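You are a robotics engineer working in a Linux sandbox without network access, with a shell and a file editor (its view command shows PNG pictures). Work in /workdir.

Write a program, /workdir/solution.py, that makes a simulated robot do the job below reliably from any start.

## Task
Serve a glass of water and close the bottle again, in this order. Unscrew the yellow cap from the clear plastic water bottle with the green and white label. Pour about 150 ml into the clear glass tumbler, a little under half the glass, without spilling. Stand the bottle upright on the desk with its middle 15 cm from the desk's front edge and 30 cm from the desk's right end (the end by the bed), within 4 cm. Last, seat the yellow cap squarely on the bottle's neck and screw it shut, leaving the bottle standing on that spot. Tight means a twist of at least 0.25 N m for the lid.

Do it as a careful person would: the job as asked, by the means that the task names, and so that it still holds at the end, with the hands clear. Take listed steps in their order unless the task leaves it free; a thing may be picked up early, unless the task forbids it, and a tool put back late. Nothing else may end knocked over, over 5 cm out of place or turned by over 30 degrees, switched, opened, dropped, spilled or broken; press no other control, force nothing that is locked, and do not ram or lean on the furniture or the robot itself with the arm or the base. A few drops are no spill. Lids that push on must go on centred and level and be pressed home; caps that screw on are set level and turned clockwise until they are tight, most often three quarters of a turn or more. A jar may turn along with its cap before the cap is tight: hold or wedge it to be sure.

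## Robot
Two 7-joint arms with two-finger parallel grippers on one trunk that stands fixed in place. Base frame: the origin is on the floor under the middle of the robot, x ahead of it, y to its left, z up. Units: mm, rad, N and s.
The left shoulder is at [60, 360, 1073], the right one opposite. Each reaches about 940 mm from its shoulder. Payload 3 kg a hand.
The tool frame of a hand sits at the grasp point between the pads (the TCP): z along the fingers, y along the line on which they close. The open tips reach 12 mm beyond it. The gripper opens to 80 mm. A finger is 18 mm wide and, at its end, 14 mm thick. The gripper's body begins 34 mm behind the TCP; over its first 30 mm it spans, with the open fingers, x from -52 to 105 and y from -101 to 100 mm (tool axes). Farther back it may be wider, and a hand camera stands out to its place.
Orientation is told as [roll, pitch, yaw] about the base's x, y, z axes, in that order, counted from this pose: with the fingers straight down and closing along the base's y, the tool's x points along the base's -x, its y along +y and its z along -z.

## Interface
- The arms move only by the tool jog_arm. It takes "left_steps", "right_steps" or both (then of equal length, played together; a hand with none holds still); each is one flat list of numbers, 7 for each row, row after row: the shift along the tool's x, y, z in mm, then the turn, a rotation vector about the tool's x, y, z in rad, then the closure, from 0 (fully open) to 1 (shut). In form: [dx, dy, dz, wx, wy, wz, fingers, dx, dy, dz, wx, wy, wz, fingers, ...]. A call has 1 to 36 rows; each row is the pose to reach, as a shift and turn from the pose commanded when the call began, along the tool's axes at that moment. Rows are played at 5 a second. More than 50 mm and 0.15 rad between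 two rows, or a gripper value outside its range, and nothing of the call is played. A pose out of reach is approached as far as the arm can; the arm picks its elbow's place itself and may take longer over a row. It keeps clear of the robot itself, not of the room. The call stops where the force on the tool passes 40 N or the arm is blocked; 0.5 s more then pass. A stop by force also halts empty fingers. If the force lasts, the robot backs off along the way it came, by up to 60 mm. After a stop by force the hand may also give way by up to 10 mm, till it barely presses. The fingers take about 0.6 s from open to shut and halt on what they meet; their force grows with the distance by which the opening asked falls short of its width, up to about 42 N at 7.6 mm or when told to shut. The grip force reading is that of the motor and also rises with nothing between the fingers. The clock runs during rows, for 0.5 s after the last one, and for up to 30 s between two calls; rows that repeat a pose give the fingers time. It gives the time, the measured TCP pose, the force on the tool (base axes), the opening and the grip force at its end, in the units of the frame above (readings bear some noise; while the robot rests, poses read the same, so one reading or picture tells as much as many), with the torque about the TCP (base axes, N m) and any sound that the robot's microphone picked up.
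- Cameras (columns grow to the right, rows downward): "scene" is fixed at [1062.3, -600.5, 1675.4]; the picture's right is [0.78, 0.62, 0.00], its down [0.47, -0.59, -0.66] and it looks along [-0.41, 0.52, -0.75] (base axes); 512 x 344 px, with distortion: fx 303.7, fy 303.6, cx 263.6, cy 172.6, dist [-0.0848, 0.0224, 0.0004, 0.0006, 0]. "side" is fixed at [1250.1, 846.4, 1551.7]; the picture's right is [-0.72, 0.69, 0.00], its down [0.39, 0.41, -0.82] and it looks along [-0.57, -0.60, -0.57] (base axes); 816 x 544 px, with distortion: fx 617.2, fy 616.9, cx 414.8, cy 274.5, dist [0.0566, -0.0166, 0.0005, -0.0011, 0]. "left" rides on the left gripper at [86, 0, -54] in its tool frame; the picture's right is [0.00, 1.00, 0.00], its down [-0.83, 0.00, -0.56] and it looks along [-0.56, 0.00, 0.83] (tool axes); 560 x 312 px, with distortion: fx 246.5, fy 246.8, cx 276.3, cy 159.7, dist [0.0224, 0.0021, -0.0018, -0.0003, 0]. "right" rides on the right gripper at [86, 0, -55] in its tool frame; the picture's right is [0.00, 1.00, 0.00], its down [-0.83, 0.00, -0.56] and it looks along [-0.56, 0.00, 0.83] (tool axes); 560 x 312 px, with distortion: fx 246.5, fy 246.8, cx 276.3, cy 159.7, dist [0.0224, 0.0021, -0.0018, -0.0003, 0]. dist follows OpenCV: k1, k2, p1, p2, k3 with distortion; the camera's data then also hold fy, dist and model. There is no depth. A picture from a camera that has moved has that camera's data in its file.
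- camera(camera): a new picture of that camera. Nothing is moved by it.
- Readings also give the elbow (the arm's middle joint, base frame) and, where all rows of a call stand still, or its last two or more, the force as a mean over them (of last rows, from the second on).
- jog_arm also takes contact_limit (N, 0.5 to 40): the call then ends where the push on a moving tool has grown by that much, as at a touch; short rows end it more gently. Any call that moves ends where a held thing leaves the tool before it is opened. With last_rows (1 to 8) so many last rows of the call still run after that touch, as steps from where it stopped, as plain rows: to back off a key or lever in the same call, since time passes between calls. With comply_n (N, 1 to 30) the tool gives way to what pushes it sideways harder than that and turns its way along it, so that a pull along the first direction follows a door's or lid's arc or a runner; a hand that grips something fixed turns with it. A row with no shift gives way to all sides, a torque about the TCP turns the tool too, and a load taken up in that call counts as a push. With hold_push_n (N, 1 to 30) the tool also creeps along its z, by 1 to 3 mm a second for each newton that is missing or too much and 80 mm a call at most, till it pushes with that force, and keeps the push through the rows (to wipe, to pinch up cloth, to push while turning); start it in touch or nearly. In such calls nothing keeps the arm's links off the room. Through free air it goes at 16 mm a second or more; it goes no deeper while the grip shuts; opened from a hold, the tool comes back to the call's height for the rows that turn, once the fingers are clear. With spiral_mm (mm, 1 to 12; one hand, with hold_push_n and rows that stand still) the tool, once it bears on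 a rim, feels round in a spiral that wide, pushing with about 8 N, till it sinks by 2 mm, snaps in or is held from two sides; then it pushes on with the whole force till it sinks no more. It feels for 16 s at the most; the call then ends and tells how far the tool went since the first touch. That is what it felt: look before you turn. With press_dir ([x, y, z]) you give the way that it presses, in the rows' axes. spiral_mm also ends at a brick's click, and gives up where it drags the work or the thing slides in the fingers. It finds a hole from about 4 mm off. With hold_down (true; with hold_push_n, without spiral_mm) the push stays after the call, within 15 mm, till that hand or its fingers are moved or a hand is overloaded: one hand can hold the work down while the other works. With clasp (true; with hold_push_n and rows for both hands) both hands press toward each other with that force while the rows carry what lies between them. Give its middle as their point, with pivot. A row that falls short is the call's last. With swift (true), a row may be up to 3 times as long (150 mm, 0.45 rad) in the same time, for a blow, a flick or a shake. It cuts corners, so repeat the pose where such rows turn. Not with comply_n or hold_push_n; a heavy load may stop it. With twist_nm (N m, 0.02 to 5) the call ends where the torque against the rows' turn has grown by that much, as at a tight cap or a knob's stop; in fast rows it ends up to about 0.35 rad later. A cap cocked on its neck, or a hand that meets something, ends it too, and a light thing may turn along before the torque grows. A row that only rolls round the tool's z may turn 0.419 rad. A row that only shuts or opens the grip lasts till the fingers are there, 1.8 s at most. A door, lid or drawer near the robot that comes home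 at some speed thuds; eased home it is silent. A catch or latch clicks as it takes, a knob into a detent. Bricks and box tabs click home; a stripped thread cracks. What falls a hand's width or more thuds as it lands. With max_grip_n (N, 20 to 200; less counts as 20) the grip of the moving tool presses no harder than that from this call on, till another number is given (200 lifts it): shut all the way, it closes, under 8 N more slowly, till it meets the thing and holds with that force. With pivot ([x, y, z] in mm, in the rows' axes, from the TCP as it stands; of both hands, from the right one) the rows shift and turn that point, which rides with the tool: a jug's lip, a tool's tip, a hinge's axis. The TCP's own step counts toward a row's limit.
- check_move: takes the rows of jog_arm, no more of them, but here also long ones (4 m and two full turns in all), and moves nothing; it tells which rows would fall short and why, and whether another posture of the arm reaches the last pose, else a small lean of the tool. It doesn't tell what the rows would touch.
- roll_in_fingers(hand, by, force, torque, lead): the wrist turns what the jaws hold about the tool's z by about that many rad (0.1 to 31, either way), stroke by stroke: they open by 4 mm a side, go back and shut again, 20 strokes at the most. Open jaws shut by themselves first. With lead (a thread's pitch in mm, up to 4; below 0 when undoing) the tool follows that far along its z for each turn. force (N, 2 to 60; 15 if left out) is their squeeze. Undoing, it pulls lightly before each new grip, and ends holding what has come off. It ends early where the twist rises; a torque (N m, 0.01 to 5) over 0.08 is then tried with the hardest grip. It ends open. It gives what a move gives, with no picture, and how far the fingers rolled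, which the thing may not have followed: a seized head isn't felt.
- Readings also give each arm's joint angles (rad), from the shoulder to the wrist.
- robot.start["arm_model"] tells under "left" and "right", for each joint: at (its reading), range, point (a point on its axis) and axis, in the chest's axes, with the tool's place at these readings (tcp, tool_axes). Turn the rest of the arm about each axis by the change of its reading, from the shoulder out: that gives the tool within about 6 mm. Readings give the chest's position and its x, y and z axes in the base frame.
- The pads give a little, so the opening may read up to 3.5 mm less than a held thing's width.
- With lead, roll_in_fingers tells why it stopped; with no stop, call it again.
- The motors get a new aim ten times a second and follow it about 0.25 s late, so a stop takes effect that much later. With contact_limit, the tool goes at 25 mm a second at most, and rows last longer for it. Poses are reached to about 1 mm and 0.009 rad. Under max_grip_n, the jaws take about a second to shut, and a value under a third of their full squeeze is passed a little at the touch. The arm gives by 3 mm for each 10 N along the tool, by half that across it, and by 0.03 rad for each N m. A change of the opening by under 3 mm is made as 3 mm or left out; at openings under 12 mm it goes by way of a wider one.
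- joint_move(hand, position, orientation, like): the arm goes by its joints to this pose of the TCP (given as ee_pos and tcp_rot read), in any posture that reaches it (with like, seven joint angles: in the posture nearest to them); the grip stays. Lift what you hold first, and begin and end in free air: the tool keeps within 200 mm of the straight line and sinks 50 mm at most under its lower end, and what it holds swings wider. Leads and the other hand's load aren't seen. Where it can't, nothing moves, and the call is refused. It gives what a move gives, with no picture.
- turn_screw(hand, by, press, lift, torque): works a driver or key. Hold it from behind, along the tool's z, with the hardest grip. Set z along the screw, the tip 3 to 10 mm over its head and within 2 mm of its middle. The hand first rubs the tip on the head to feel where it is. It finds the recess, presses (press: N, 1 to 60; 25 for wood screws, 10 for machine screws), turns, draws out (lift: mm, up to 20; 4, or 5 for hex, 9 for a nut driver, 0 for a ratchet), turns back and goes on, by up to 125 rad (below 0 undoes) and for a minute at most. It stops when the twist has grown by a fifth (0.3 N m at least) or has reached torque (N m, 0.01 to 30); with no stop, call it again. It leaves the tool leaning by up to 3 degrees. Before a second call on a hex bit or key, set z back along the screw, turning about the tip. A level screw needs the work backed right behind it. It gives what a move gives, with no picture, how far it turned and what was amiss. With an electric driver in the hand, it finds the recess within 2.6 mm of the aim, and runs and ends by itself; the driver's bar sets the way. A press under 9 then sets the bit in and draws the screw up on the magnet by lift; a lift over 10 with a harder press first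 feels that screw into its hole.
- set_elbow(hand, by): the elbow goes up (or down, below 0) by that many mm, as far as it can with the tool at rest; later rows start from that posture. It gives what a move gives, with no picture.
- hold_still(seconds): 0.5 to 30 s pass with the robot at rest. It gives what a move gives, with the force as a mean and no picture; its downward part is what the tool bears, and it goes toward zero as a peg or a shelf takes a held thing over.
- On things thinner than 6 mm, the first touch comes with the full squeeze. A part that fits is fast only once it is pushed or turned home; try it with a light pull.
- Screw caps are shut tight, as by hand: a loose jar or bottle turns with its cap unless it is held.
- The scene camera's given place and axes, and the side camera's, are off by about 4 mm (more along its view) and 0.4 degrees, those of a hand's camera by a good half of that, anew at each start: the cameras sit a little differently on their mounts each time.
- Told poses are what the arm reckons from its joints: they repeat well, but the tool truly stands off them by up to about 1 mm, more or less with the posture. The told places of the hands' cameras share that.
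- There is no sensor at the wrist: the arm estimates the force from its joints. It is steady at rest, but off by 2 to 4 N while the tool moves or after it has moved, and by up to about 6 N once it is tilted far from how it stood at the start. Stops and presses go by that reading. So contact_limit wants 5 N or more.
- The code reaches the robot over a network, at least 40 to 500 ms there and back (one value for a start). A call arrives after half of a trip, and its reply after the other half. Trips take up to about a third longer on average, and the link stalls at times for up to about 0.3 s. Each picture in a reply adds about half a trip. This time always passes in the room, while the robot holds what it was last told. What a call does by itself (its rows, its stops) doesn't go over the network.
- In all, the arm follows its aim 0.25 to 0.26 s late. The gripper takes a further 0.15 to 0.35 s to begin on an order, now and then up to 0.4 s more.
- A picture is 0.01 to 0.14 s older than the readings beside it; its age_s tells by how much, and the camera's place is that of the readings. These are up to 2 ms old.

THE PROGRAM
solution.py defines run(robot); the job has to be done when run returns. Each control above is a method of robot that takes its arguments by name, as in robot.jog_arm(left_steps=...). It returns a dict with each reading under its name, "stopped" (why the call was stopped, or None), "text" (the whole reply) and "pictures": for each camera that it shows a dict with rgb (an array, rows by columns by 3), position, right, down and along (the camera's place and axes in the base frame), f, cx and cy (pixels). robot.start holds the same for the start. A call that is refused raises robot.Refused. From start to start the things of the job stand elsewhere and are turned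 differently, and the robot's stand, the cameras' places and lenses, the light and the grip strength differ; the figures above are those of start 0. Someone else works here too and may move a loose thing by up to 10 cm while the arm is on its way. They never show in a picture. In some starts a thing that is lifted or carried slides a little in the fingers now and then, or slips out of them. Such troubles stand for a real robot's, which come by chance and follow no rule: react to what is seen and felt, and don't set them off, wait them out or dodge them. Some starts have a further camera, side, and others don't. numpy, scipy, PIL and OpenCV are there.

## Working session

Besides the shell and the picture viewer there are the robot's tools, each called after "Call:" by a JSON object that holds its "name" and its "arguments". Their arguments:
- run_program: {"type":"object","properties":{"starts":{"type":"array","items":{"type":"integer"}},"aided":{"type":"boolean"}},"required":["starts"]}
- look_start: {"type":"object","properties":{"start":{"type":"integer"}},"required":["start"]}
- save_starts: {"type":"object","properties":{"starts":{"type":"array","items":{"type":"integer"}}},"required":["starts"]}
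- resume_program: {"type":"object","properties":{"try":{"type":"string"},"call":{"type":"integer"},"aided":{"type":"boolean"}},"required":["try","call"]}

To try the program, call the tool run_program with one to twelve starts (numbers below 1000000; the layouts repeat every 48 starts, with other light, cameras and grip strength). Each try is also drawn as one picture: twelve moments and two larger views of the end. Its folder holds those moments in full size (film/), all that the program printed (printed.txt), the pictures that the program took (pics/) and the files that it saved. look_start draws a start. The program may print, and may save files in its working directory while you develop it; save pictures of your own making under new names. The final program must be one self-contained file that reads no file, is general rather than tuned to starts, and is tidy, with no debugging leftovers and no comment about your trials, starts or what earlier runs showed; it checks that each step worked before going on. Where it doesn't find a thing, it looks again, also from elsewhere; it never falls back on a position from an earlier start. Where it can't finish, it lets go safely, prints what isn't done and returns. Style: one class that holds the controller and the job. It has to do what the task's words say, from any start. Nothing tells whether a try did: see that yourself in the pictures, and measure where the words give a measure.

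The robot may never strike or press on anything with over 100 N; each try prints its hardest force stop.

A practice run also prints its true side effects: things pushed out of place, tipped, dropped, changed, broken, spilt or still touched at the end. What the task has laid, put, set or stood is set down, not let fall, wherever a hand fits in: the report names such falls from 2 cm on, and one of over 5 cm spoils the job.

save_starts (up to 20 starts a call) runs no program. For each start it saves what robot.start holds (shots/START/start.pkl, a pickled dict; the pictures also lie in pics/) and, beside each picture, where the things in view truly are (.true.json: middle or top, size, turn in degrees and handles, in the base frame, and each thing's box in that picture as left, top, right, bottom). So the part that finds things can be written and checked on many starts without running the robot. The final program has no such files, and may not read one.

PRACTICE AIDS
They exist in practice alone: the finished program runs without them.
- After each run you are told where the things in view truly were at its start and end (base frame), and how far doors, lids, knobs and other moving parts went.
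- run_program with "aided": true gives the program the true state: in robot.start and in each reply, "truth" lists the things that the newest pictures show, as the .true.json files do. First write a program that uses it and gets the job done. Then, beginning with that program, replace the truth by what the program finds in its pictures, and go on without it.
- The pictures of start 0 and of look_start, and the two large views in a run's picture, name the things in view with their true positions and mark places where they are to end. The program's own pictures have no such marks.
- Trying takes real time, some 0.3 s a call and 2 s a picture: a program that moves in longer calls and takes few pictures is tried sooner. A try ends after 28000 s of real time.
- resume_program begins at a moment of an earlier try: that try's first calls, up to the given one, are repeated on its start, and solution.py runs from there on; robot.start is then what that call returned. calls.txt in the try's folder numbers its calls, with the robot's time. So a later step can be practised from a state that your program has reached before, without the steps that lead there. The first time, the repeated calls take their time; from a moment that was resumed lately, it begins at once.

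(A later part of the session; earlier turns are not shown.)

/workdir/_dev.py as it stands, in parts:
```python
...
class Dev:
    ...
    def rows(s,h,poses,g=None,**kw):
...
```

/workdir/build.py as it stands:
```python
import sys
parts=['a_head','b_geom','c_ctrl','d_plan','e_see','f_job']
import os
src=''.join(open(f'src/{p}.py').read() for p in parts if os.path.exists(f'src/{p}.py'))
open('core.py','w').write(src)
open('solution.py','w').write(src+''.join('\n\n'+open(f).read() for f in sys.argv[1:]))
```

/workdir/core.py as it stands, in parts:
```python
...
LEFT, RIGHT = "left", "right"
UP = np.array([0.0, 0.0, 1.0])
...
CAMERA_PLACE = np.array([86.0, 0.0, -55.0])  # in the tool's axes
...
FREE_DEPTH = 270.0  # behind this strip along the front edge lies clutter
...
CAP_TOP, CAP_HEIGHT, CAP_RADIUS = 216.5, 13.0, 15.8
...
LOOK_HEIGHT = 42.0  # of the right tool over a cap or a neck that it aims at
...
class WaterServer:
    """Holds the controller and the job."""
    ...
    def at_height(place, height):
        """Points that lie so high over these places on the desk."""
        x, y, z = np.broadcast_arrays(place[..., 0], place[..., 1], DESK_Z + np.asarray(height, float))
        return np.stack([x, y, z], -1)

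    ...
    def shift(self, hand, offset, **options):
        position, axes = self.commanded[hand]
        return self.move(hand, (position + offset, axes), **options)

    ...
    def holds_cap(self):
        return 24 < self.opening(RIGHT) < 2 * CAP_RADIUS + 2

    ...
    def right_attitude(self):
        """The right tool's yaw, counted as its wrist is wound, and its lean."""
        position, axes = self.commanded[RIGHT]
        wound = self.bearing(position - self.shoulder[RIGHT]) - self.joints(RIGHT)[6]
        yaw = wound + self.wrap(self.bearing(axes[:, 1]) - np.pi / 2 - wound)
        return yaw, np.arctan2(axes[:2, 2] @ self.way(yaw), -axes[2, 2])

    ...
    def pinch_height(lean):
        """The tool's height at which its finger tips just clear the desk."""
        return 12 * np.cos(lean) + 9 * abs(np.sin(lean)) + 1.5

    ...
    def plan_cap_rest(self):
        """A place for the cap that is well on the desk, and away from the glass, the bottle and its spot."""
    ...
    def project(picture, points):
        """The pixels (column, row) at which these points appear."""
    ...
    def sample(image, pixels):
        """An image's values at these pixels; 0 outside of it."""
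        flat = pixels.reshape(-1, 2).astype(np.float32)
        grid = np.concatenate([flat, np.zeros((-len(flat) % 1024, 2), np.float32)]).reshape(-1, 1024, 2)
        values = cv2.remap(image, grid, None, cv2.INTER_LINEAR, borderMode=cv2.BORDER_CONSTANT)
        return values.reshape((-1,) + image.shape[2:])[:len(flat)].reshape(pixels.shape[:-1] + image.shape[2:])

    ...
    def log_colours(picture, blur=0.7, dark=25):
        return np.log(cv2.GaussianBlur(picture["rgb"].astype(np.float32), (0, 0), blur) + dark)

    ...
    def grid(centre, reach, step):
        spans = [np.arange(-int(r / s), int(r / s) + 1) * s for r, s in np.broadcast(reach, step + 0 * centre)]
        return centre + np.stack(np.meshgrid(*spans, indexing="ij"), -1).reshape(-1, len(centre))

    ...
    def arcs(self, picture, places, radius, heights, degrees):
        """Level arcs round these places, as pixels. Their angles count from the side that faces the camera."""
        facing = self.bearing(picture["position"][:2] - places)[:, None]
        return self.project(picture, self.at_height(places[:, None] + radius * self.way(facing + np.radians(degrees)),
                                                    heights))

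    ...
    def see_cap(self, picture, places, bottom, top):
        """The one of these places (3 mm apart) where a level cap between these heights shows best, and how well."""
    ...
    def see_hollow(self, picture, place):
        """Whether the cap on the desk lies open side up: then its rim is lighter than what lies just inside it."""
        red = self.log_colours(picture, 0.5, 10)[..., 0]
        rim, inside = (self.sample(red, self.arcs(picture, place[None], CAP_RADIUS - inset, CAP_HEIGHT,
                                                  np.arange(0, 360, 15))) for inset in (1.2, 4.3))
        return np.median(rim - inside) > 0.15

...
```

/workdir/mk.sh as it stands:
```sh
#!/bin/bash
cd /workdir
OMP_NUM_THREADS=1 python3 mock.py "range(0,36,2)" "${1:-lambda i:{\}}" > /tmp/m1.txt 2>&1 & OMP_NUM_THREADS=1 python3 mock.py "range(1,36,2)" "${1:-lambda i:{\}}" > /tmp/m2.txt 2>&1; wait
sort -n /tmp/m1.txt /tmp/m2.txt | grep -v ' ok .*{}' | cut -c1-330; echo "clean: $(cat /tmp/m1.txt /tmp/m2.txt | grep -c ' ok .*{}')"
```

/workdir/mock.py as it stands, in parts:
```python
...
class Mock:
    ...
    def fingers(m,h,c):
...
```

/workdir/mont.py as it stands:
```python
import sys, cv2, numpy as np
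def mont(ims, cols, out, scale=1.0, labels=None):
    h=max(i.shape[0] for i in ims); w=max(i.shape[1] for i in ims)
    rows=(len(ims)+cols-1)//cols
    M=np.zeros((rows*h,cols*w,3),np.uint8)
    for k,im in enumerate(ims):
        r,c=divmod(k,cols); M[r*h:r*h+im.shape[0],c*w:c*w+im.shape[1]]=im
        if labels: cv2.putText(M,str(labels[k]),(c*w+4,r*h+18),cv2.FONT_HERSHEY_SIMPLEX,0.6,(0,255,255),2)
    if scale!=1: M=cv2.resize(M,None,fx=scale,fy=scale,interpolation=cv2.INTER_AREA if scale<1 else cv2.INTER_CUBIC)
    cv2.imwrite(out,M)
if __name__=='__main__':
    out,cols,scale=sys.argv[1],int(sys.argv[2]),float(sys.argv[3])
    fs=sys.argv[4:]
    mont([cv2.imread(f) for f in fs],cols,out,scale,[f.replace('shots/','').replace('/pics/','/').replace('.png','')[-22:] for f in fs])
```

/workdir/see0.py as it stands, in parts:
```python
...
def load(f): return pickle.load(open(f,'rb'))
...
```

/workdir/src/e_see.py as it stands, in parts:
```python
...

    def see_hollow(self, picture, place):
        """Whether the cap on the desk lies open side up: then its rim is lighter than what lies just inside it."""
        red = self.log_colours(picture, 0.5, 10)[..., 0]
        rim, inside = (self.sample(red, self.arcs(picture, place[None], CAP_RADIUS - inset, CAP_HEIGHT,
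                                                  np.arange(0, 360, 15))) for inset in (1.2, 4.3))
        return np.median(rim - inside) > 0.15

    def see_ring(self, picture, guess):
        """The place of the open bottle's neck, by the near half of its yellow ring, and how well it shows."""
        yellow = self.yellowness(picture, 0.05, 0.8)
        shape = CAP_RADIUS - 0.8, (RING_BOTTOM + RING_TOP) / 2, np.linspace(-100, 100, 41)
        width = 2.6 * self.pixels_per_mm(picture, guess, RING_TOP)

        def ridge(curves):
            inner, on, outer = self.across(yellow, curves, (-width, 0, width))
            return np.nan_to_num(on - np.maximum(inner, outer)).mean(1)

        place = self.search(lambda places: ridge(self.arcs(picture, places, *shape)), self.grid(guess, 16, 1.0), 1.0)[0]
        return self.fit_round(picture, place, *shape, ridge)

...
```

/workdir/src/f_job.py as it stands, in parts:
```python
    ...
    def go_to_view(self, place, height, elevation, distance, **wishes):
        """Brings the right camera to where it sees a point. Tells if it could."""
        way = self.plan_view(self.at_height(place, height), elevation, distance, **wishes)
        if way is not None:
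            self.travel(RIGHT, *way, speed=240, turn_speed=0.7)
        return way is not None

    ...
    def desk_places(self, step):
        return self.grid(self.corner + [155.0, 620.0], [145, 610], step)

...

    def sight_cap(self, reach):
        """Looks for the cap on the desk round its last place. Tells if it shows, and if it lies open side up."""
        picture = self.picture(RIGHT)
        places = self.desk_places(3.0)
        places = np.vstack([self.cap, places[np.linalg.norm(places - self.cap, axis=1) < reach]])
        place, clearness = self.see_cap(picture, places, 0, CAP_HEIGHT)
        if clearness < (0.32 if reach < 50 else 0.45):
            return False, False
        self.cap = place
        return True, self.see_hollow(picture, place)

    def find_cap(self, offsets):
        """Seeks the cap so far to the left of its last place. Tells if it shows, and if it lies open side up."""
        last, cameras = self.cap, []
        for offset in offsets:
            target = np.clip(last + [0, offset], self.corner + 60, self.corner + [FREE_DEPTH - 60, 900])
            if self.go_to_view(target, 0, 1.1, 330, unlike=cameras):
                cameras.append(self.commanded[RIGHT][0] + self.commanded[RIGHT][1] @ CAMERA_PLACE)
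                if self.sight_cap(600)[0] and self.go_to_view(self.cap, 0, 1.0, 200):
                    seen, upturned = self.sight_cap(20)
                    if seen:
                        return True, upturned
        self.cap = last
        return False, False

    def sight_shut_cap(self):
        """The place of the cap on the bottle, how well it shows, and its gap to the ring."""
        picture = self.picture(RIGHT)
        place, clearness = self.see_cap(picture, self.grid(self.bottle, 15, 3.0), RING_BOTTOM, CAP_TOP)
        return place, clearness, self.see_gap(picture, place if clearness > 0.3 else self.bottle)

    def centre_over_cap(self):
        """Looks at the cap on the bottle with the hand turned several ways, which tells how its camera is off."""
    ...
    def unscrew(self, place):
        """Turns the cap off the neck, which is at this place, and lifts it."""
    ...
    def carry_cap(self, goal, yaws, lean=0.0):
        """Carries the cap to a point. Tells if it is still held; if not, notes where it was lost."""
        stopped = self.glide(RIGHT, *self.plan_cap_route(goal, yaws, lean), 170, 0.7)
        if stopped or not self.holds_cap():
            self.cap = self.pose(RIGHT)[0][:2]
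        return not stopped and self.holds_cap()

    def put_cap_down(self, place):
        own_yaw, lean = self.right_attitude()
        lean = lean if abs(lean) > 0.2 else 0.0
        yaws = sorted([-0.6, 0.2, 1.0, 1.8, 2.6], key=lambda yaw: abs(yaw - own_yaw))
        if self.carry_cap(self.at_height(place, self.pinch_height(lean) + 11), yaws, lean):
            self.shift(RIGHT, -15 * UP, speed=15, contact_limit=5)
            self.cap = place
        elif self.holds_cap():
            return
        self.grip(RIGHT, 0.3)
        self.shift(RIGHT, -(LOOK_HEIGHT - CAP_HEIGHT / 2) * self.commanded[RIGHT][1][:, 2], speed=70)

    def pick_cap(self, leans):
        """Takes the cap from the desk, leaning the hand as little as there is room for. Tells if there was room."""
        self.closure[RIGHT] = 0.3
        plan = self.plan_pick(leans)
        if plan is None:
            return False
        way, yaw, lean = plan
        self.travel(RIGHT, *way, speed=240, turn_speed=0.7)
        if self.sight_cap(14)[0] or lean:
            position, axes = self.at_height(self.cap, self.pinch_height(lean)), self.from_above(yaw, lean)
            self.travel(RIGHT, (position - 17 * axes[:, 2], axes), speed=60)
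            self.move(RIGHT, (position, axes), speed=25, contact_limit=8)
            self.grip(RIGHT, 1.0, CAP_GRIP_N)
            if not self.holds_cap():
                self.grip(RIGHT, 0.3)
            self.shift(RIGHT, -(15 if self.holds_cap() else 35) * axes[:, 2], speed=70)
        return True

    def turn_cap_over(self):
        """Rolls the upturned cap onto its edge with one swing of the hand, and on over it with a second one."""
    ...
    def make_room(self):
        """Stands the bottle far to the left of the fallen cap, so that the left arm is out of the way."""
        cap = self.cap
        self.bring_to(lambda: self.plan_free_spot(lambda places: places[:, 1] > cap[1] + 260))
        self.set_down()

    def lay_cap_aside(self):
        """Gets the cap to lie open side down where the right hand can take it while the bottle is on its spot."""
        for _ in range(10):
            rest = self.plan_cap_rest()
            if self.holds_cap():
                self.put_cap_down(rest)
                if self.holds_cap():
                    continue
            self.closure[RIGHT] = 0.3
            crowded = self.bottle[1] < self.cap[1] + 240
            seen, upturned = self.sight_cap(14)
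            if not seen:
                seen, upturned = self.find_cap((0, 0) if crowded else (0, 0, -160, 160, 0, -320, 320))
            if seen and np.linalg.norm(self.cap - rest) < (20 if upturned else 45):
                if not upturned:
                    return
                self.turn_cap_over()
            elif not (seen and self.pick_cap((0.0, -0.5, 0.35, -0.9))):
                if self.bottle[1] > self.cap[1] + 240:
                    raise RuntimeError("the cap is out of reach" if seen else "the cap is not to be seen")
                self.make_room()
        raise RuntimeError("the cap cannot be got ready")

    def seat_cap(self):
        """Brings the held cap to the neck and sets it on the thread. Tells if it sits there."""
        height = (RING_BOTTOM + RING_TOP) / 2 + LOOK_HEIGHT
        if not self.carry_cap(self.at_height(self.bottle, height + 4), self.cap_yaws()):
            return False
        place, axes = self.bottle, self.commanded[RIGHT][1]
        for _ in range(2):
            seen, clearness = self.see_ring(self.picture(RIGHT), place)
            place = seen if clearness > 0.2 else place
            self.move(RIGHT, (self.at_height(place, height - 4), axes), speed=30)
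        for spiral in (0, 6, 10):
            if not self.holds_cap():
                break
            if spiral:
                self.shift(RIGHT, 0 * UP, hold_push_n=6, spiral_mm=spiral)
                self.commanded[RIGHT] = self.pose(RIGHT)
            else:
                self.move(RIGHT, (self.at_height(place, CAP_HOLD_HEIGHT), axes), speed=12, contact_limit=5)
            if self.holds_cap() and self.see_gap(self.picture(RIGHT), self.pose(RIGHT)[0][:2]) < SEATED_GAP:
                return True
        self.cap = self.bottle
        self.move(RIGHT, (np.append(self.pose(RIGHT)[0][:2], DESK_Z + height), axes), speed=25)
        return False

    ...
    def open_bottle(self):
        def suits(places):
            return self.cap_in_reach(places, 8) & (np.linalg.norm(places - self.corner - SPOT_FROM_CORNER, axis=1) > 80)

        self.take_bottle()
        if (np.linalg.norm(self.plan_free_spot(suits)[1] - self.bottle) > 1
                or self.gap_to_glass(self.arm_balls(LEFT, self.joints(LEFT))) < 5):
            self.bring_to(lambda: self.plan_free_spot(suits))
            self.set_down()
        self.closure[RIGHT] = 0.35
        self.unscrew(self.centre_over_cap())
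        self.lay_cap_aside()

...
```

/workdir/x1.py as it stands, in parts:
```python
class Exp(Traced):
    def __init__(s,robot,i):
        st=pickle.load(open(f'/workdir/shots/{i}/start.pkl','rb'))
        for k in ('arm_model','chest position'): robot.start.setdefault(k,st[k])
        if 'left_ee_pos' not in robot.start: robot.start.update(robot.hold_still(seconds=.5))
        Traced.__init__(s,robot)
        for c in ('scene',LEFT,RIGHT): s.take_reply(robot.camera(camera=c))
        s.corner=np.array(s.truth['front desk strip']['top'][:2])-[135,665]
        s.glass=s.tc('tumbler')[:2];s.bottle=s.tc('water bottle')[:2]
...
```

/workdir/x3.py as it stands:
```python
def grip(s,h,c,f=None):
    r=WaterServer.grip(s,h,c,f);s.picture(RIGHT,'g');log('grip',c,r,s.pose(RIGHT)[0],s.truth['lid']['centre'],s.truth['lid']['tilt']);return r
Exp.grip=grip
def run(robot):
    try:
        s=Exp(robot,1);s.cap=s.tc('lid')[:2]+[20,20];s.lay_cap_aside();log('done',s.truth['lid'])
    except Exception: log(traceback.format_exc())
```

```bash
cd /workdir && cat m1.py | head -20; python3 - <<'EOF'
import pickle,glob,numpy as np,cv2
from core import *
w=WaterServer.__new__(WaterServer)
ims=[]
for f in sorted(glob.glob('runs/014_start1/*_right.pkl'))+sorted(glob.glob('runs/013_start1/*_right.pkl')):
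    d=pickle.load(open(f,'rb'));p=d['pic'];c=np.array(d['truth']['lid']['centre'][:2])
    pl,sc=w.see_cap(p,w.grid(c,12,3.),0,13)
    red = w.log_colours(p, 0.5, 10)[..., 0]
    prof=[np.median(w.sample(red, w.arcs(p, pl[None], CAP_RADIUS - i, CAP_HEIGHT,np.arange(0, 360, 15)))) for i in (0.6,1.2,2,3,4.3,6,9,14)]
    print(f[5:40],pl.round(1),round(sc,2),w.see_hollow(p,pl),np.round(prof,2))
    u,v=w.project(p,w.at_height(c,6)).astype(int);im=cv2.copyMakeBorder(p['rgb'],80,80,80,80,0)[v:v+160,u:u+160]
    if im.shape[:2]==(160,160): ims.append(cv2.resize(im,None,fx=1.5,fy=1.5))
while len(ims)%6: ims.append(ims[0]*0)
cv2.imwrite('/tmp/a.png',np.vstack([np.hstack(ims[i:i+6]) for i in range(0,min(len(ims),18),6)])[...,::-1])
EOF
```

```text
import sys,glob,pickle,cv2,numpy as np
from mont import mont
pat,cols,sc=sys.argv[1],int(sys.argv[2]),float(sys.argv[3])
fs=[]
for p in pat.split(','): fs+=sorted(glob.glob('runs/'+p))
sel=eval(sys.argv[4]) if len(sys.argv)>4 else slice(None)
fs=fs[sel]
mont([pickle.load(open(f,'rb'))['pic']['rgb'][...,::-1].copy() for f in fs],cols,'view/a.png',sc,[f.split('start')[1].replace('.pkl','') for f in fs]);print(len(fs))
014_start1/001_sight_cap_right.pkl [ 704. -298.] 0.9 False [5.2  5.21 5.24 5.23 5.15 5.13 5.14 5.19]
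014_start1/002_sight_cap_right.pkl [ 702.9 -297.7] 0.8 True [5.29 5.31 5.36 5.26 5.17 5.2  5.26 5.34]
014_start1/003_sight_cap_right.pkl [ 702.7 -296.4] 0.86 True [5.27 5.15 5.01 4.9  4.86 4.79 4.86 5.11]
014_start1/004_sight_cap_right.pkl [ 702.4 -294.9] 0.98 False [4.91 4.83 4.81 4.79 4.7  4.68 4.58 4.56]
014_start1/005_g_right.pkl [ 702.6 -295.9] 0.97 False [4.2  4.3  4.37 4.3  4.26 4.25 4.22 4.17]
014_start1/006_g_right.pkl [ 750.9 -377.6] 0.98 False [4.55 4.44 4.48 4.4  4.37 4.39 4.36 4.31]
014_start1/007_sight_cap_right.pkl [ 751.4 -377.9] 0.98 False [5.01 4.99 5.04 5.06 5.03 4.96 4.93 5.  ]
013_start1/003___init___right.pkl [ 704.  -298.1] 0.9 False [5.14 5.14 5.19 5.17 5.1  5.05 5.05 5.13]
013_start1/004_up_right.pkl [ 703.9 -296.4] 0.76 True [5.31 5.32 5.25 5.02 4.95 4.95 5.14 5.25]
013_start1/005_up_right.pkl [ 703.2 -295.9] 0.78 True [5.43 5.47 5.31 5.01 4.97 4.83 5.03 5.23]
013_start1/006_up_right.pkl [ 703.1 -295.9] 0.93 True [4.85 4.85 4.64 4.33 4.36 4.31 4.16 4.31]
```

View /tmp/a.png

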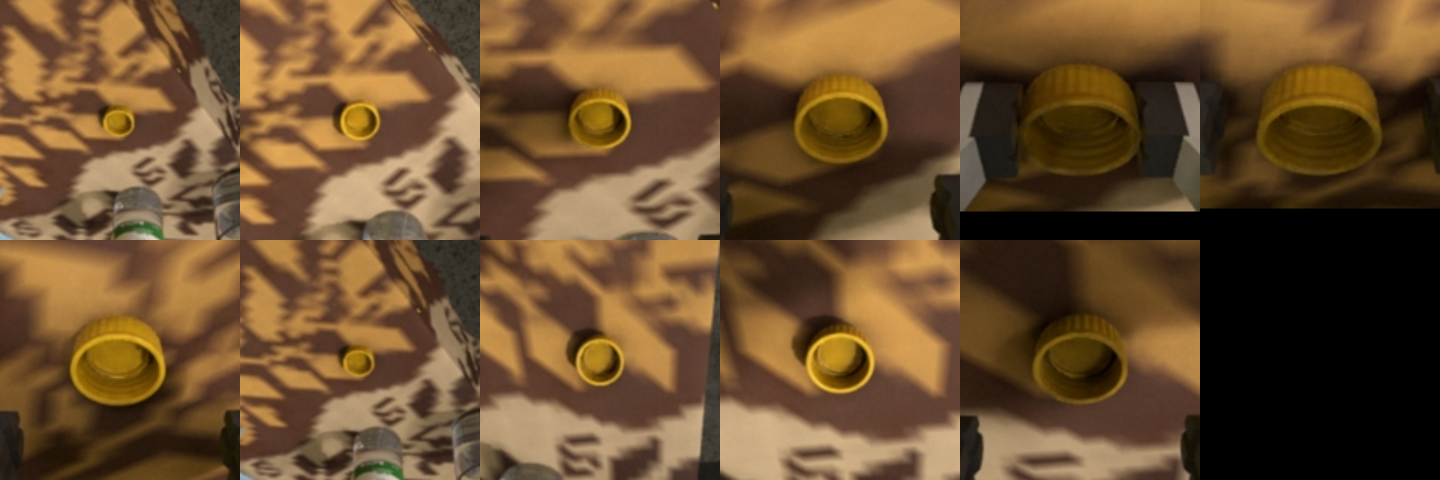

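```bash
cd /workdir && cat > t6.py <<'EOF'
import pickle,glob,numpy as np,cv2,sys
from core import *
w=WaterServer.__new__(WaterServer)
ims=[];rows=[]
for f in sorted(glob.glob('runs/01*/*_right.pkl')):
    if '_m_' in f or '_meter_' in f: continue
    d=pickle.load(open(f,'rb'));p=d['pic'];L=d.get('truth',{}).get('lid')
    if not L or L['centre'][2]>790 and not(989<L['centre'][2]<991) or 3<L['tilt']<177: continue
    c=np.array(L['centre'][:2]);top=L['centre'][2]-780>100 and CAP_TOP or 13
    dist=np.linalg.norm(p['position']-L['centre']);u,v=w.project(p,np.array(L['centre'])).astype(int)
    if dist>380 or dist<112 or not(20<u<540 and 20<v<290): continue
    pl,sc=w.see_cap(p,w.grid(c,12,3.),top-(13 if top<20 else 17.2),top)
    if sc<.32: continue
    red = w.log_colours(p, 0.5, 10)[..., 0]
    ins=np.arange(1.2,8.1,.85)
    prof=np.array([w.sample(red, w.arcs(p, pl[None], CAP_RADIUS - i, top,np.arange(0, 360, 10)))[0] for i in ins])
    drop=(np.maximum.accumulate(prof[:3],0).max(0)-prof[2:].min(0))
    rows.append((L['tilt']>90,top<20,f[5:36],round(dist),round(sc,2),np.percentile(drop,[25,50,75]).round(2),np.percentile(np.ptp(prof,axis=0),[25,50,75]).round(2)))
    im=cv2.copyMakeBorder(p['rgb'],50,50,50,50,0)[v:v+100,u:u+100]
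    ims.append((top<20,im))
for r in sorted(rows,key=lambda r:(r[0],r[1],r[5][1])):
    if r[1] or r[5][1]>.03: print(*r)
print(len(rows))
ims=[i for t,i in ims if t]+[i for t,i in ims if not t][::3]
while len(ims)%14: ims.append(ims[0]*0)
cv2.imwrite('/tmp/a.png',np.vstack([np.hstack(ims[i:i+14]) for i in range(0,len(ims),14)])[...,::-1])
EOF
python3 t6.py
```

```text
False False 010_start12/015_sight_cap_right 126 0.97 [0.01 0.04 0.15] [0.07 0.12 0.16]
False False 010_start19/010_sight_cap_right 127 0.85 [0.   0.04 0.2 ] [0.17 0.26 0.32]
False False 010_start31/015_sight_cap_right 127 0.97 [0.01 0.04 0.16] [0.08 0.09 0.16]
False False 010_start9/015_sight_cap_right. 126 0.86 [0.   0.04 0.21] [0.2  0.24 0.3 ]
False False 010_start4/064_sight_cap_right. 142 0.85 [0.02 0.05 0.14] [0.18 0.28 0.34]
False False 010_start3/015_sight_cap_right. 126 0.84 [0.   0.06 0.16] [0.13 0.17 0.28]
False False 010_start2/015_sight_cap_right. 127 0.86 [0.   0.09 0.21] [0.12 0.22 0.3 ]
False False 010_start7/057_sight_cap_right. 141 0.79 [0.08 0.21 0.32] [0.23 0.33 0.47]
False False 010_start3/065_sight_cap_right. 141 0.91 [0.09 0.24 0.39] [0.19 0.25 0.39]
False False 010_start4/015_sight_cap_right. 127 0.73 [0.03 0.25 0.34] [0.14 0.28 0.42]
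False True 010_start1/055_find_cap_right.p 225 0.89 [0.   0.   0.03] [0.06 0.2  0.44]
False True 010_start10/019_find_cap_right. 148 0.44 [0.   0.   0.03] [0.12 0.22 0.71]
False True 010_start10/055_find_cap_right. 225 0.88 [0.   0.   0.02] [0.05 0.23 0.37]
False True 010_start10/056_find_cap_right. 130 0.99 [0.   0.   0.08] [0.09 0.34 0.57]
False True 010_start12/056_find_cap_right. 226 0.94 [0.   0.   0.03] [0.09 0.24 0.43]
False True 010_start12/057_find_cap_right. 131 1.0 [0.   0.   0.08] [0.12 0.18 0.33]
False True 010_start15/056_find_cap_right. 225 0.91 [0.   0.   0.05] [0.11 0.29 0.45]
False True 010_start19/014_find_cap_right. 147 0.42 [0.   0.   0.06] [0.3  0.36 0.8 ]
False True 010_start19/051_find_cap_right. 226 0.85 [0.   0.   0.03] [0.1  0.22 0.42]
False True 010_start19/052_find_cap_right. 131 0.98 [0.   0.   0.07] [0.14 0.33 0.56]
False True 010_start2/019_find_cap_right.p 149 0.46 [0.   0.   0.05] [0.27 0.37 0.8 ]
False True 010_start2/056_find_cap_right.p 226 0.84 [0.   0.   0.04] [0.09 0.21 0.51]
False True 010_start3/056_find_cap_right.p 225 0.86 [0.   0.   0.04] [0.1  0.19 0.43]
False True 010_start31/058_find_cap_right. 225 0.93 [0.   0.   0.06] [0.09 0.19 0.44]
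False True 010_start31/059_find_cap_right. 130 1.0 [0.   0.   0.07] [0.11 0.2  0.23]
False True 010_start31/063_find_cap_right. 294 0.89 [0.   0.   0.04] [0.09 0.15 0.4 ]
False True 010_start31/064_find_cap_right. 226 0.92 [0.   0.   0.05] [0.09 0.14 0.27]
False True 010_start4/019_find_cap_right.p 148 0.42 [0.   0.   0.07] [0.32 0.54 0.75]
False True 010_start4/055_find_cap_right.p 225 0.76 [0.   0.   0.04] [0.1  0.33 0.48]
False True 010_start4/056_find_cap_right.p 131 0.91 [0.   0.   0.11] [0.19 0.58 0.82]
False True 010_start7/019_find_cap_right.p 147 0.44 [0. 0. 0.] [0.45 0.53 0.82]
False True 010_start7/048_find_cap_right.p 225 0.86 [0.   0.   0.04] [0.14 0.24 0.55]
False True 010_start7/049_find_cap_right.p 131 0.9 [0.   0.   0.09] [0.19 0.5  0.79]
False True 010_start9/018_find_cap_right.p 196 0.36 [0.   0.   0.04] [0.19 0.27 0.58]
False True 010_start9/055_find_cap_right.p 227 0.72 [0.   0.   0.05] [0.09 0.19 0.52]
False True 010_start1/056_find_cap_right.p 131 0.99 [0.   0.01 0.13] [0.16 0.26 0.45]
False True 010_start15/057_find_cap_right. 130 1.0 [0.   0.01 0.1 ] [0.14 0.22 0.32]
False True 010_start2/057_find_cap_right.p 131 0.95 [0.   0.01 0.1 ] [0.15 0.39 0.68]
False True 010_start3/019_find_cap_right.p 148 0.4 [0.   0.01 0.03] [0.22 0.33 0.76]
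False True 010_start3/057_find_cap_right.p 131 0.97 [0.   0.01 0.09] [0.17 0.33 0.47]
False True 010_start1/019_find_cap_right.p 148 0.45 [0.   0.02 0.05] [0.12 0.27 0.74]
False True 010_start12/019_find_cap_right. 148 0.44 [0.   0.02 0.04] [0.14 0.27 0.69]
False True 010_start15/019_find_cap_right. 148 0.45 [0.   0.04 0.09] [0.2  0.44 0.73]
False True 010_start31/019_find_cap_right. 149 0.45 [0.   0.05 0.08] [0.12 0.27 0.68]
False True 010_start31/065_find_cap_right. 131 0.98 [0.04 0.07 0.24] [0.1  0.17 0.26]
True True 014_start1/002_sight_cap_right. 312 0.8 [0.2  0.25 0.52] [0.2  0.25 0.52]
True True 010_start1/064_sight_cap_right. 347 0.81 [0.16 0.26 0.33] [0.26 0.4  0.53]
True True 014_start1/007_sight_cap_right. 131 0.98 [0.09 0.26 0.41] [0.3  0.46 0.71]
True True 010_start1/063_sight_cap_right. 301 0.8 [0.25 0.32 0.57] [0.26 0.33 0.66]
True True 014_start1/004_sight_cap_right. 133 0.98 [0.26 0.35 0.52] [0.3  0.39 0.57]
True True 013_start1/004_up_right.pkl 264 0.76 [0.29 0.46 1.  ] [0.29 0.46 1.  ]
True True 014_start1/003_sight_cap_right. 197 0.86 [0.3  0.47 0.8 ] [0.3  0.47 0.8 ]
True True 013_start1/006_up_right.pkl 131 0.93 [0.46 0.71 1.16] [0.46 0.71 1.16]
True True 013_start1/005_up_right.pkl 181 0.78 [0.34 0.78 1.33] [0.34 0.78 1.33]
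64
```

View /tmp/a.png

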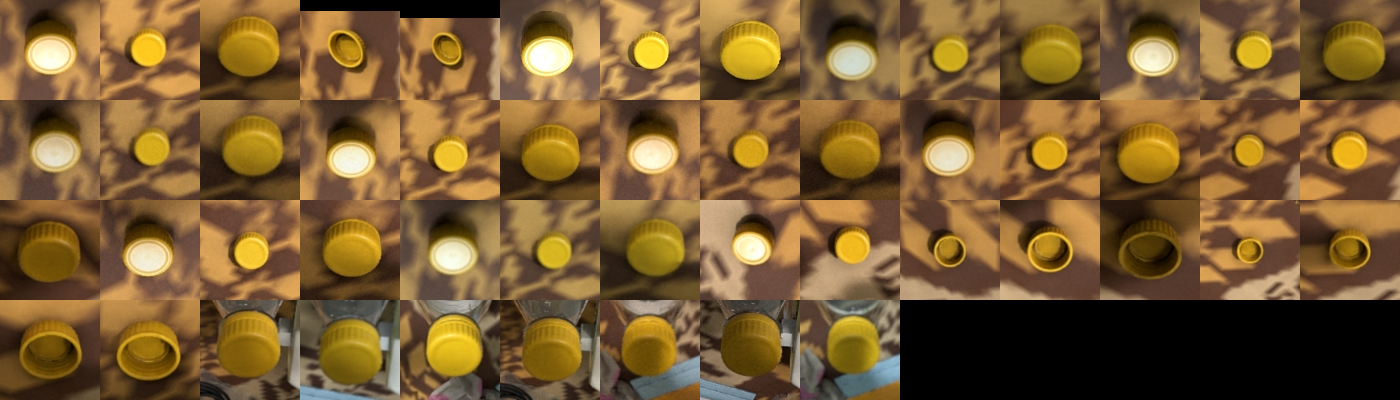

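```bash
cd /workdir && python3 - <<'EOF'
p='src/e_see.py';s=open(p).read()
old=s[s.index("    def see_hollow"):s.index("    def see_ring")]
new='''    def see_hollow(self, picture, place):
        """Whether the cap on the desk lies open side up: then its rim is lighter than what lies just inside it."""
        red = self.log_colours(picture, 0.5, 10)[..., 0]
        rings = np.array([self.sample(red, self.arcs(picture, place[None], CAP_RADIUS - inset, CAP_HEIGHT,
                                                     np.arange(0, 360, 10))) for inset in np.linspace(1.2, 8, 9)])
        return np.median(rings[:3].max(0) - rings[2:].min(0)) > 0.17

'''
s=s.replace(old,new);open(p,'w').write(s)
p='src/f_job.py';s=open(p).read()
old=s[s.index("    def sight_cap(self, reach):"):s.index("    def sight_shut_cap(self):")]
new='''    def sight_cap(self, reach):
        """Looks for the cap on the desk round its last place. Returns the picture if it shows there, else None."""
        picture = self.picture(RIGHT)
        places = self.desk_places(3.0)
        places = np.vstack([self.cap, places[np.linalg.norm(places - self.cap, axis=1) < reach]])
        place, clearness = self.see_cap(picture, places, 0, CAP_HEIGHT)
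        if clearness < (0.32 if reach < 50 else 0.45):
            return None
        self.cap = place
        return picture

    def find_cap(self, offsets):
        """Seeks the cap so far to the left of its last place. Returns which side of it is up, or None."""
        last, cameras = self.cap, []
        for offset in offsets:
            target = np.clip(last + [0, offset], self.corner + 60, self.corner + [FREE_DEPTH - 60, 900])
            if self.go_to_view(target, 0, 1.1, 330, unlike=cameras):
                cameras.append(self.commanded[RIGHT][0] + self.commanded[RIGHT][1] @ CAMERA_PLACE)
                picture = self.sight_cap(600) and self.go_to_view(self.cap, 0, 1.0, 200) and self.sight_cap(20)
                if picture:
                    return "open" if self.see_hollow(picture, self.cap) else "top"
        self.cap = last
        return None

'''
s=s.replace(old,new)
old=s[s.index("    def put_cap_down(self, place):"):s.index("    def pick_cap(self, leans):")]
new='''    def put_cap_down(self, place):
        """Lays the held cap on the desk. Tells if it got there in the fingers."""
        own_yaw, lean = self.right_attitude()
        lean = lean if abs(lean) > 0.2 else 0.0
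        yaws = sorted([-0.6, 0.2, 1.0, 1.8, 2.6], key=lambda yaw: abs(yaw - own_yaw))
        arrived = self.carry_cap(self.at_height(place, self.pinch_height(lean) + 11), yaws, lean)
        if arrived:
            self.shift(RIGHT, -15 * UP, speed=15, contact_limit=5)
            self.cap = place
        elif self.holds_cap():
            return False
        arrived = arrived and self.holds_cap()
        self.grip(RIGHT, 0.3)
        self.shift(RIGHT, -(LOOK_HEIGHT - CAP_HEIGHT / 2) * self.commanded[RIGHT][1][:, 2], speed=70)
        return arrived

'''
s=s.replace(old,new)
s=s.replace("if self.sight_cap(14)[0] or lean:","if self.sight_cap(14) or lean:")
old=s[s.index("    def lay_cap_aside(self):"):s.index("    def seat_cap(self):")]
new='''    def lay_cap_aside(self, side_up=None):
        """Gets the cap to lie with its top up where the right hand can take it while the bottle is on its spot."""
        for _ in range(10):
            rest = self.plan_cap_rest()
            laid = self.holds_cap() and self.put_cap_down(rest)
            if self.holds_cap():
                continue
            self.closure[RIGHT] = 0.3
            if not (laid and side_up and self.sight_cap(14)):
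                crowded = self.bottle[1] < self.cap[1] + 240
                side_up = self.find_cap((0, 0) if crowded else (0, 0, -160, 160, 0, -320, 320))
            if side_up == "top" and np.linalg.norm(self.cap - rest) < 45:
                return
            if side_up == "open" and np.linalg.norm(self.cap - rest) < 20:
                self.turn_cap_over()
            elif not (side_up and self.pick_cap((0.0, -0.5, 0.35, -0.9))):
                if self.bottle[1] > self.cap[1] + 240:
                    raise RuntimeError("the cap is out of reach" if side_up else "the cap is not to be seen")
                self.make_room()
        raise RuntimeError("the cap cannot be got ready")

'''
s=s.replace(old,new)
s=s.replace("""        self.unscrew(self.centre_over_cap())
        self.lay_cap_aside()""","""        self.unscrew(self.centre_over_cap())
        self.lay_cap_aside("top")""")
open(p,'w').write(s)
EOF
python3 build.py dev1.py x1.py x3.py
```

```text
(no output)
```

Call:
{"name": "resume_program", "arguments": {"try": "010_start1", "call": 141, "aided": true}}

```text
start 1: the program ran to its end; ended at 288 s after 45 calls; force stops 0; side effects: none; picture: runs/015_start1/film.png
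truly, at the start (base frame, mm): water bottle middle [833.0, 457.0, 886.0], turned -2.0 degrees; tumbler middle [650.0, -120.0, 826.0], turned -91.0 degrees; front desk strip top [755.0, 185.0, 780.0], turned -90.0 degrees; lid middle [833.0, 457.0, 990.0], turned -2.0 degrees
truly, at the end (base frame, mm): water bottle middle [769.0, -180.0, 886.0], turned -51.0 degrees; tumbler middle [650.0, -120.0, 826.0], turned -91.0 degrees; front desk strip top [755.0, 185.0, 780.0], turned -90.0 degrees; lid middle [749.0, -368.0, 786.0], turned -13.0 degrees; pink rag middle [969.0, -367.0, 788.0], its own corners [[887.0, -301.0, 781.0], [935.0, -423.0, 781.0], [1046.0, -442.0, 785.0], [1047.0, -290.0, 781.0]], 46% lying open; right key middle [1135.0, -336.0, 796.0], slid to -0.0 (shut 0.0, open 3.0); number pad zero key middle [1135.0, -369.0, 796.0], slid to -0.0 (shut 0.0, open 3.0); down key middle [1135.0, -317.0, 796.0], slid to -0.0 (shut 0.0, open 3.0); left key middle [1135.0, -298.0, 796.0], slid to -0.0 (shut 0.0, open 3.0); right ctrl key middle [1135.0, -269.0, 796.0], slid to -0.0 (shut 0.0, open 3.0); lower blue folder middle [1073.0, -113.0, 794.0], turned -86.0 degrees; lower blue folder cover middle [1074.0, -113.0, 796.0], turned to -0.0 degrees (shut 0.0, open 178.0); up key middle [1154.0, -317.0, 796.0], slid to -0.0 (shut 0.0, open 3.0); keyboard cord middle [1138.0, -230.0, 789.0]; right shift key middle [1154.0, -258.0, 796.0], slid to -0.0 (shut 0.0, open 3.0); upper blue folder middle [1088.0, -106.0, 799.0], turned -86.0 degrees
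truly, parts that move: lower blue folder cover turns from 0 (shut) to 178 (open) degrees: -0 at the start, -0 to -0 on the way, -0 at the end; upper blue folder cover turns from 0 (shut) to 178 (open) degrees: -0 at the start, -0 to -0 on the way, -0 at the end; left key slides from 0 (shut) to 3 (open) mm: -0 at the start, -0 to -0 on the way, -0 at the end; down key slides from 0 (shut) to 3 (open) mm: -0 at the start, -0 to -0 on the way, -0 at the end; right ctrl key slides from 0 (shut) to 3 (open) mm: -0 at the start, -0 to -0 on the way, -0 at the end; right key slides from 0 (shut) to 3 (open) mm: -0 at the start, -0 to -0 on the way, -0 at the end; number pad zero key slides from 0 (shut) to 3 (open) mm: -0 at the start, -0 to -0 on the way, -0 at the end; number pad dot key slides from 0 (shut) to 3 (open) mm: -0 at the start, -0 to -0 on the way, -0 at the end
```

```bash
cd /workdir; sed 's/np.float64//g' runs/015_start1/log.txt | cut -c1-220
```

```text
lay_cap_aside t=228.4
  find_cap t=228.4 (0, 0)
    #1 see_cap -> ([ 703.5 -297.9], 0.80) true [703.0, -294.0, 786.0] 180
    #2 see_cap -> ([ 701.9 -295.8], 0.85) true [703.0, -294.0, 786.0] 180
    #2 see_hollow -> True 
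  #2 find_cap -> open 
  pick_cap t=232.8 (0.00, -0.50, 0.35, -0.90)
    #3 see_cap -> ([ 702.3 -294.7], 0.97) true [703.0, -294.0, 786.0] 180
grip 1.0 30.7 [ 701.7 -295.8  793. ] [703.0, -295.0, 787.0] 180
  #4 pick_cap -> True 
  put_cap_down t=240.5 [ 750. -375.]
   >> t 244.3 stopped in row 5 (right hand): the force on the tool changed by as much as was asked L [690.1, -15.2, 1142.1] 79.9 R [749.4, -376.0, 793.1] 30.7
grip 0.3 55.7 [ 749.4 -376.   793. ] [752.0, -376.0, 786.0] 180
  #5 put_cap_down -> True 
  #6 see_cap -> ([ 751.4 -377. ], 0.97) true [752.0, -376.0, 786.0] 180
  turn_cap_over t=246.8
    #7 see_cap -> ([ 750.6 -375.7], 0.97) true [752.0, -376.0, 786.0] 180
grip 1.0 30.8 [ 750.  -375.7  795.7] [750.0, -377.0, 787.0] 180
   >> t 261.5 stopped in row 7 (right hand): the force on the tool changed by as much as was asked L [690.1, -15.3, 1142.2] 79.9 R [750.0, -374.9, 799.2] 30.8
grip 0.5 39.8 [ 750.2 -376.1  799.2] [748.0, -369.0, 796.0] 90
grip 1.0 30.9 [ 748.3 -367.7  796.3] [749.0, -369.0, 796.0] 90
grip 0.5 39.9 [ 748.9 -367.5  796.4] [749.0, -368.0, 786.0] 0
  find_cap t=282.3 (0, 0)
    #12 see_cap -> ([ 747.1 -365.7], 0.89) true [749.0, -368.0, 786.0] 0
    #13 see_cap -> ([ 748.  -365.7], 0.92) true [749.0, -368.0, 786.0] 0
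    #13 see_hollow -> False 
  #13 find_cap -> top 
done {'name': 'lid', 'centre': [749.0, -368.0, 786.0], 'size': [32.0, 32.0, 13.0], 'yaw': -13.0, 'tilt': 0, 'foot_top_z': [780.0, 793.0]}
```

```bash
cd /workdir && python3 build.py dev1.py && ./mk.sh "lambda i:dict(cap=[(i*7)%50,np.array([-20,35])*(1 if i%4<2 else -1),1 if i%2 else -1])"
```

```text
34 ok t=406 calls=241 cpu=6 vol=146 off=21 {'rmiss': (-18, 'turn_cap_over<lay_cap_aside'), 'capdrop': (-18, 'fingers<grip')} cap fell at [ 772. -434.]
clean: 35
```

Call:
{"name": "run_program", "arguments": {"starts": [0,1,15,10], "aided": true}}

```text
start 0: the program ran to its end; ended at 277 s after 150 calls; force stops 0; side effects: none; picture: runs/016_start0/film.png
truly, at the start (base frame, mm): water bottle middle [736.0, 247.0, 886.0], turned 18.0 degrees; tumbler middle [823.0, -245.0, 826.0], turned 112.0 degrees; front desk strip top [705.0, 135.0, 780.0], turned -90.0 degrees; lid middle [736.0, 247.0, 990.0], turned 18.0 degrees
truly, at the end (base frame, mm): water bottle middle [715.0, -220.0, 886.0], turned 2.0 degrees; tumbler middle [823.0, -245.0, 826.0], turned 112.0 degrees; front desk strip top [705.0, 135.0, 780.0], turned -90.0 degrees; lid middle [715.0, -220.0, 990.0], turned -36.0 degrees
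truly, parts that move: lower blue folder cover turns from 0 (shut) to 178 (open) degrees: -0 at the start, -0 to -0 on the way, -0 at the end; upper blue folder cover turns from 0 (shut) to 178 (open) degrees: -0 at the start, -0 to -0 on the way, -0 at the end; yellow folder cover turns from 0 (shut) to 178 (open) degrees: -0 at the start, -0 to -0 on the way, -0 at the end; left key slides from 0 (shut) to 3 (open) mm: -0 at the start, -0 to -0 on the way, -0 at the end; down key slides from 0 (shut) to 3 (open) mm: -0 at the start, -0 to -0 on the way, -0 at the end; right key slides from 0 (shut) to 3 (open) mm: -0 at the start, -0 to -0 on the way, -0 at the end; number pad zero key slides from 0 (shut) to 3 (open) mm: -0 at the start, -0 to -0 on the way, -0 at the end; up key slides from 0 (shut) to 3 (open) mm: -0 at the start, -0 to -0 on the way, -0 at the end
end 4 151 54.5

start 1: the program ran to its end; ended at 269 s after 163 calls; force stops 0; side effects: none; picture: runs/016_start1/film.png
truly, at the start (base frame, mm): water bottle middle [833.0, 457.0, 886.0], turned -2.0 degrees; tumbler middle [650.0, -120.0, 826.0], turned -91.0 degrees; front desk strip top [755.0, 185.0, 780.0], turned -90.0 degrees; lid middle [833.0, 457.0, 990.0], turned -2.0 degrees
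truly, at the end (base frame, mm): water bottle middle [768.0, -178.0, 886.0], turned -54.0 degrees; tumbler middle [650.0, -120.0, 826.0], turned -91.0 degrees; front desk strip top [755.0, 185.0, 780.0], turned -90.0 degrees; lid middle [768.0, -178.0, 990.0], turned -29.0 degrees
truly, parts that move: lower blue folder cover turns from 0 (shut) to 178 (open) degrees: -0 at the start, -0 to -0 on the way, -0 at the end; socket one switch turns from -11 (shut) to 11 (open) degrees: -11 at the start, -11 to -11 on the way, -11 at the end; socket two switch turns from -11 (shut) to 11 (open) degrees: -11 at the start, -11 to -11 on the way, -11 at the end; socket three switch turns from -11 (shut) to 11 (open) degrees: -11 at the start, -11 to -11 on the way, -11 at the end; socket four switch turns from -11 (shut) to 11 (open) degrees: -11 at the start, -11 to -11 on the way, -11 at the end; number pad zero key slides from 0 (shut) to 3 (open) mm: -0 at the start, -0 to -0 on the way, -0 at the end; right key slides from 0 (shut) to 3 (open) mm: -0 at the start, -0 to -0 on the way, -0 at the end; down key slides from 0 (shut) to 3 (open) mm: -0 at the start, -0 to -0 on the way, -0 at the end
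end 4 147 53.5

start 15: the program ran to its end; ended at 279 s after 174 calls; force stops 0; side effects: none; picture: runs/016_start15/film.png
truly, at the start (base frame, mm): water bottle middle [735.0, 271.0, 886.0], turned -59.0 degrees; tumbler middle [890.0, 247.0, 826.0], turned -75.0 degrees; front desk strip top [805.0, 235.0, 780.0], turned -90.0 degrees; lid middle [735.0, 271.0, 990.0], turned -59.0 degrees
truly, at the end (base frame, mm): water bottle middle [796.0, -133.0, 886.0], turned -76.0 degrees; tumbler middle [890.0, 247.0, 826.0], turned -75.0 degrees; front desk strip top [805.0, 235.0, 780.0], turned -90.0 degrees; lid middle [796.0, -133.0, 990.0], turned -139.0 degrees
truly, parts that move: lower blue folder cover turns from 0 (shut) to 178 (open) degrees: -0 at the start, -0 to -0 on the way, -0 at the end; upper blue folder cover turns from 0 (shut) to 178 (open) degrees: -0 at the start, -0 to -0 on the way, -0 at the end; number pad zero key slides from 0 (shut) to 3 (open) mm: -0 at the start, -0 to -0 on the way, -0 at the end; right key slides from 0 (shut) to 3 (open) mm: -0 at the start, -0 to -0 on the way, -0 at the end; number pad dot key slides from 0 (shut) to 3 (open) mm: -0 at the start, -0 to -0 on the way, -0 at the end; down key slides from 0 (shut) to 3 (open) mm: -0 at the start, -0 to -0 on the way, -0 at the end; left key slides from 0 (shut) to 3 (open) mm: -0 at the start, -0 to -0 on the way, -0 at the end; yellow folder cover turns from 0 (shut) to 178 (open) degrees: -0 at the start, -0 to -0 on the way, -0 at the end
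end 4 148 53.0

start 10: the program ran to its end; ended at 278 s after 148 calls; force stops 0; side effects: none; picture: runs/016_start10/film.png
truly, at the start (base frame, mm): water bottle middle [833.0, 30.0, 886.0], turned 178.0 degrees; tumbler middle [727.0, -17.0, 826.0], turned 49.0 degrees; front desk strip top [755.0, 135.0, 780.0], turned -90.0 degrees; lid middle [833.0, 30.0, 990.0], turned 178.0 degrees
truly, at the end (base frame, mm): water bottle middle [770.0, -223.0, 886.0], turned 164.0 degrees; tumbler middle [727.0, -17.0, 826.0], turned 49.0 degrees; front desk strip top [755.0, 135.0, 780.0], turned -90.0 degrees; lid middle [770.0, -223.0, 990.0], turned 105.0 degrees
truly, parts that move: lower blue folder cover turns from 0 (shut) to 178 (open) degrees: -0 at the start, -0 to -0 on the way, -0 at the end; upper blue folder cover turns from 0 (shut) to 178 (open) degrees: -0 at the start, -0 to -0 on the way, -0 at the end; down key slides from 0 (shut) to 3 (open) mm: -0 at the start, -0 to -0 on the way, -0 at the end; left key slides from 0 (shut) to 3 (open) mm: -0 at the start, -0 to -0 on the way, -0 at the end; right ctrl key slides from 0 (shut) to 3 (open) mm: -0 at the start, -0 to -0 on the way, -0 at the end; right shift key slides from 0 (shut) to 3 (open) mm: -0 at the start, -0 to -0 on the way, -0 at the end; yellow folder cover turns from 0 (shut) to 178 (open) degrees: -0 at the start, -0 to -0 on the way, -0 at the end; number pad zero key slides from 0 (shut) to 3 (open) mm: -0 at the start, -0 to -0 on the way, -0 at the end
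end 4 150 54.5
```

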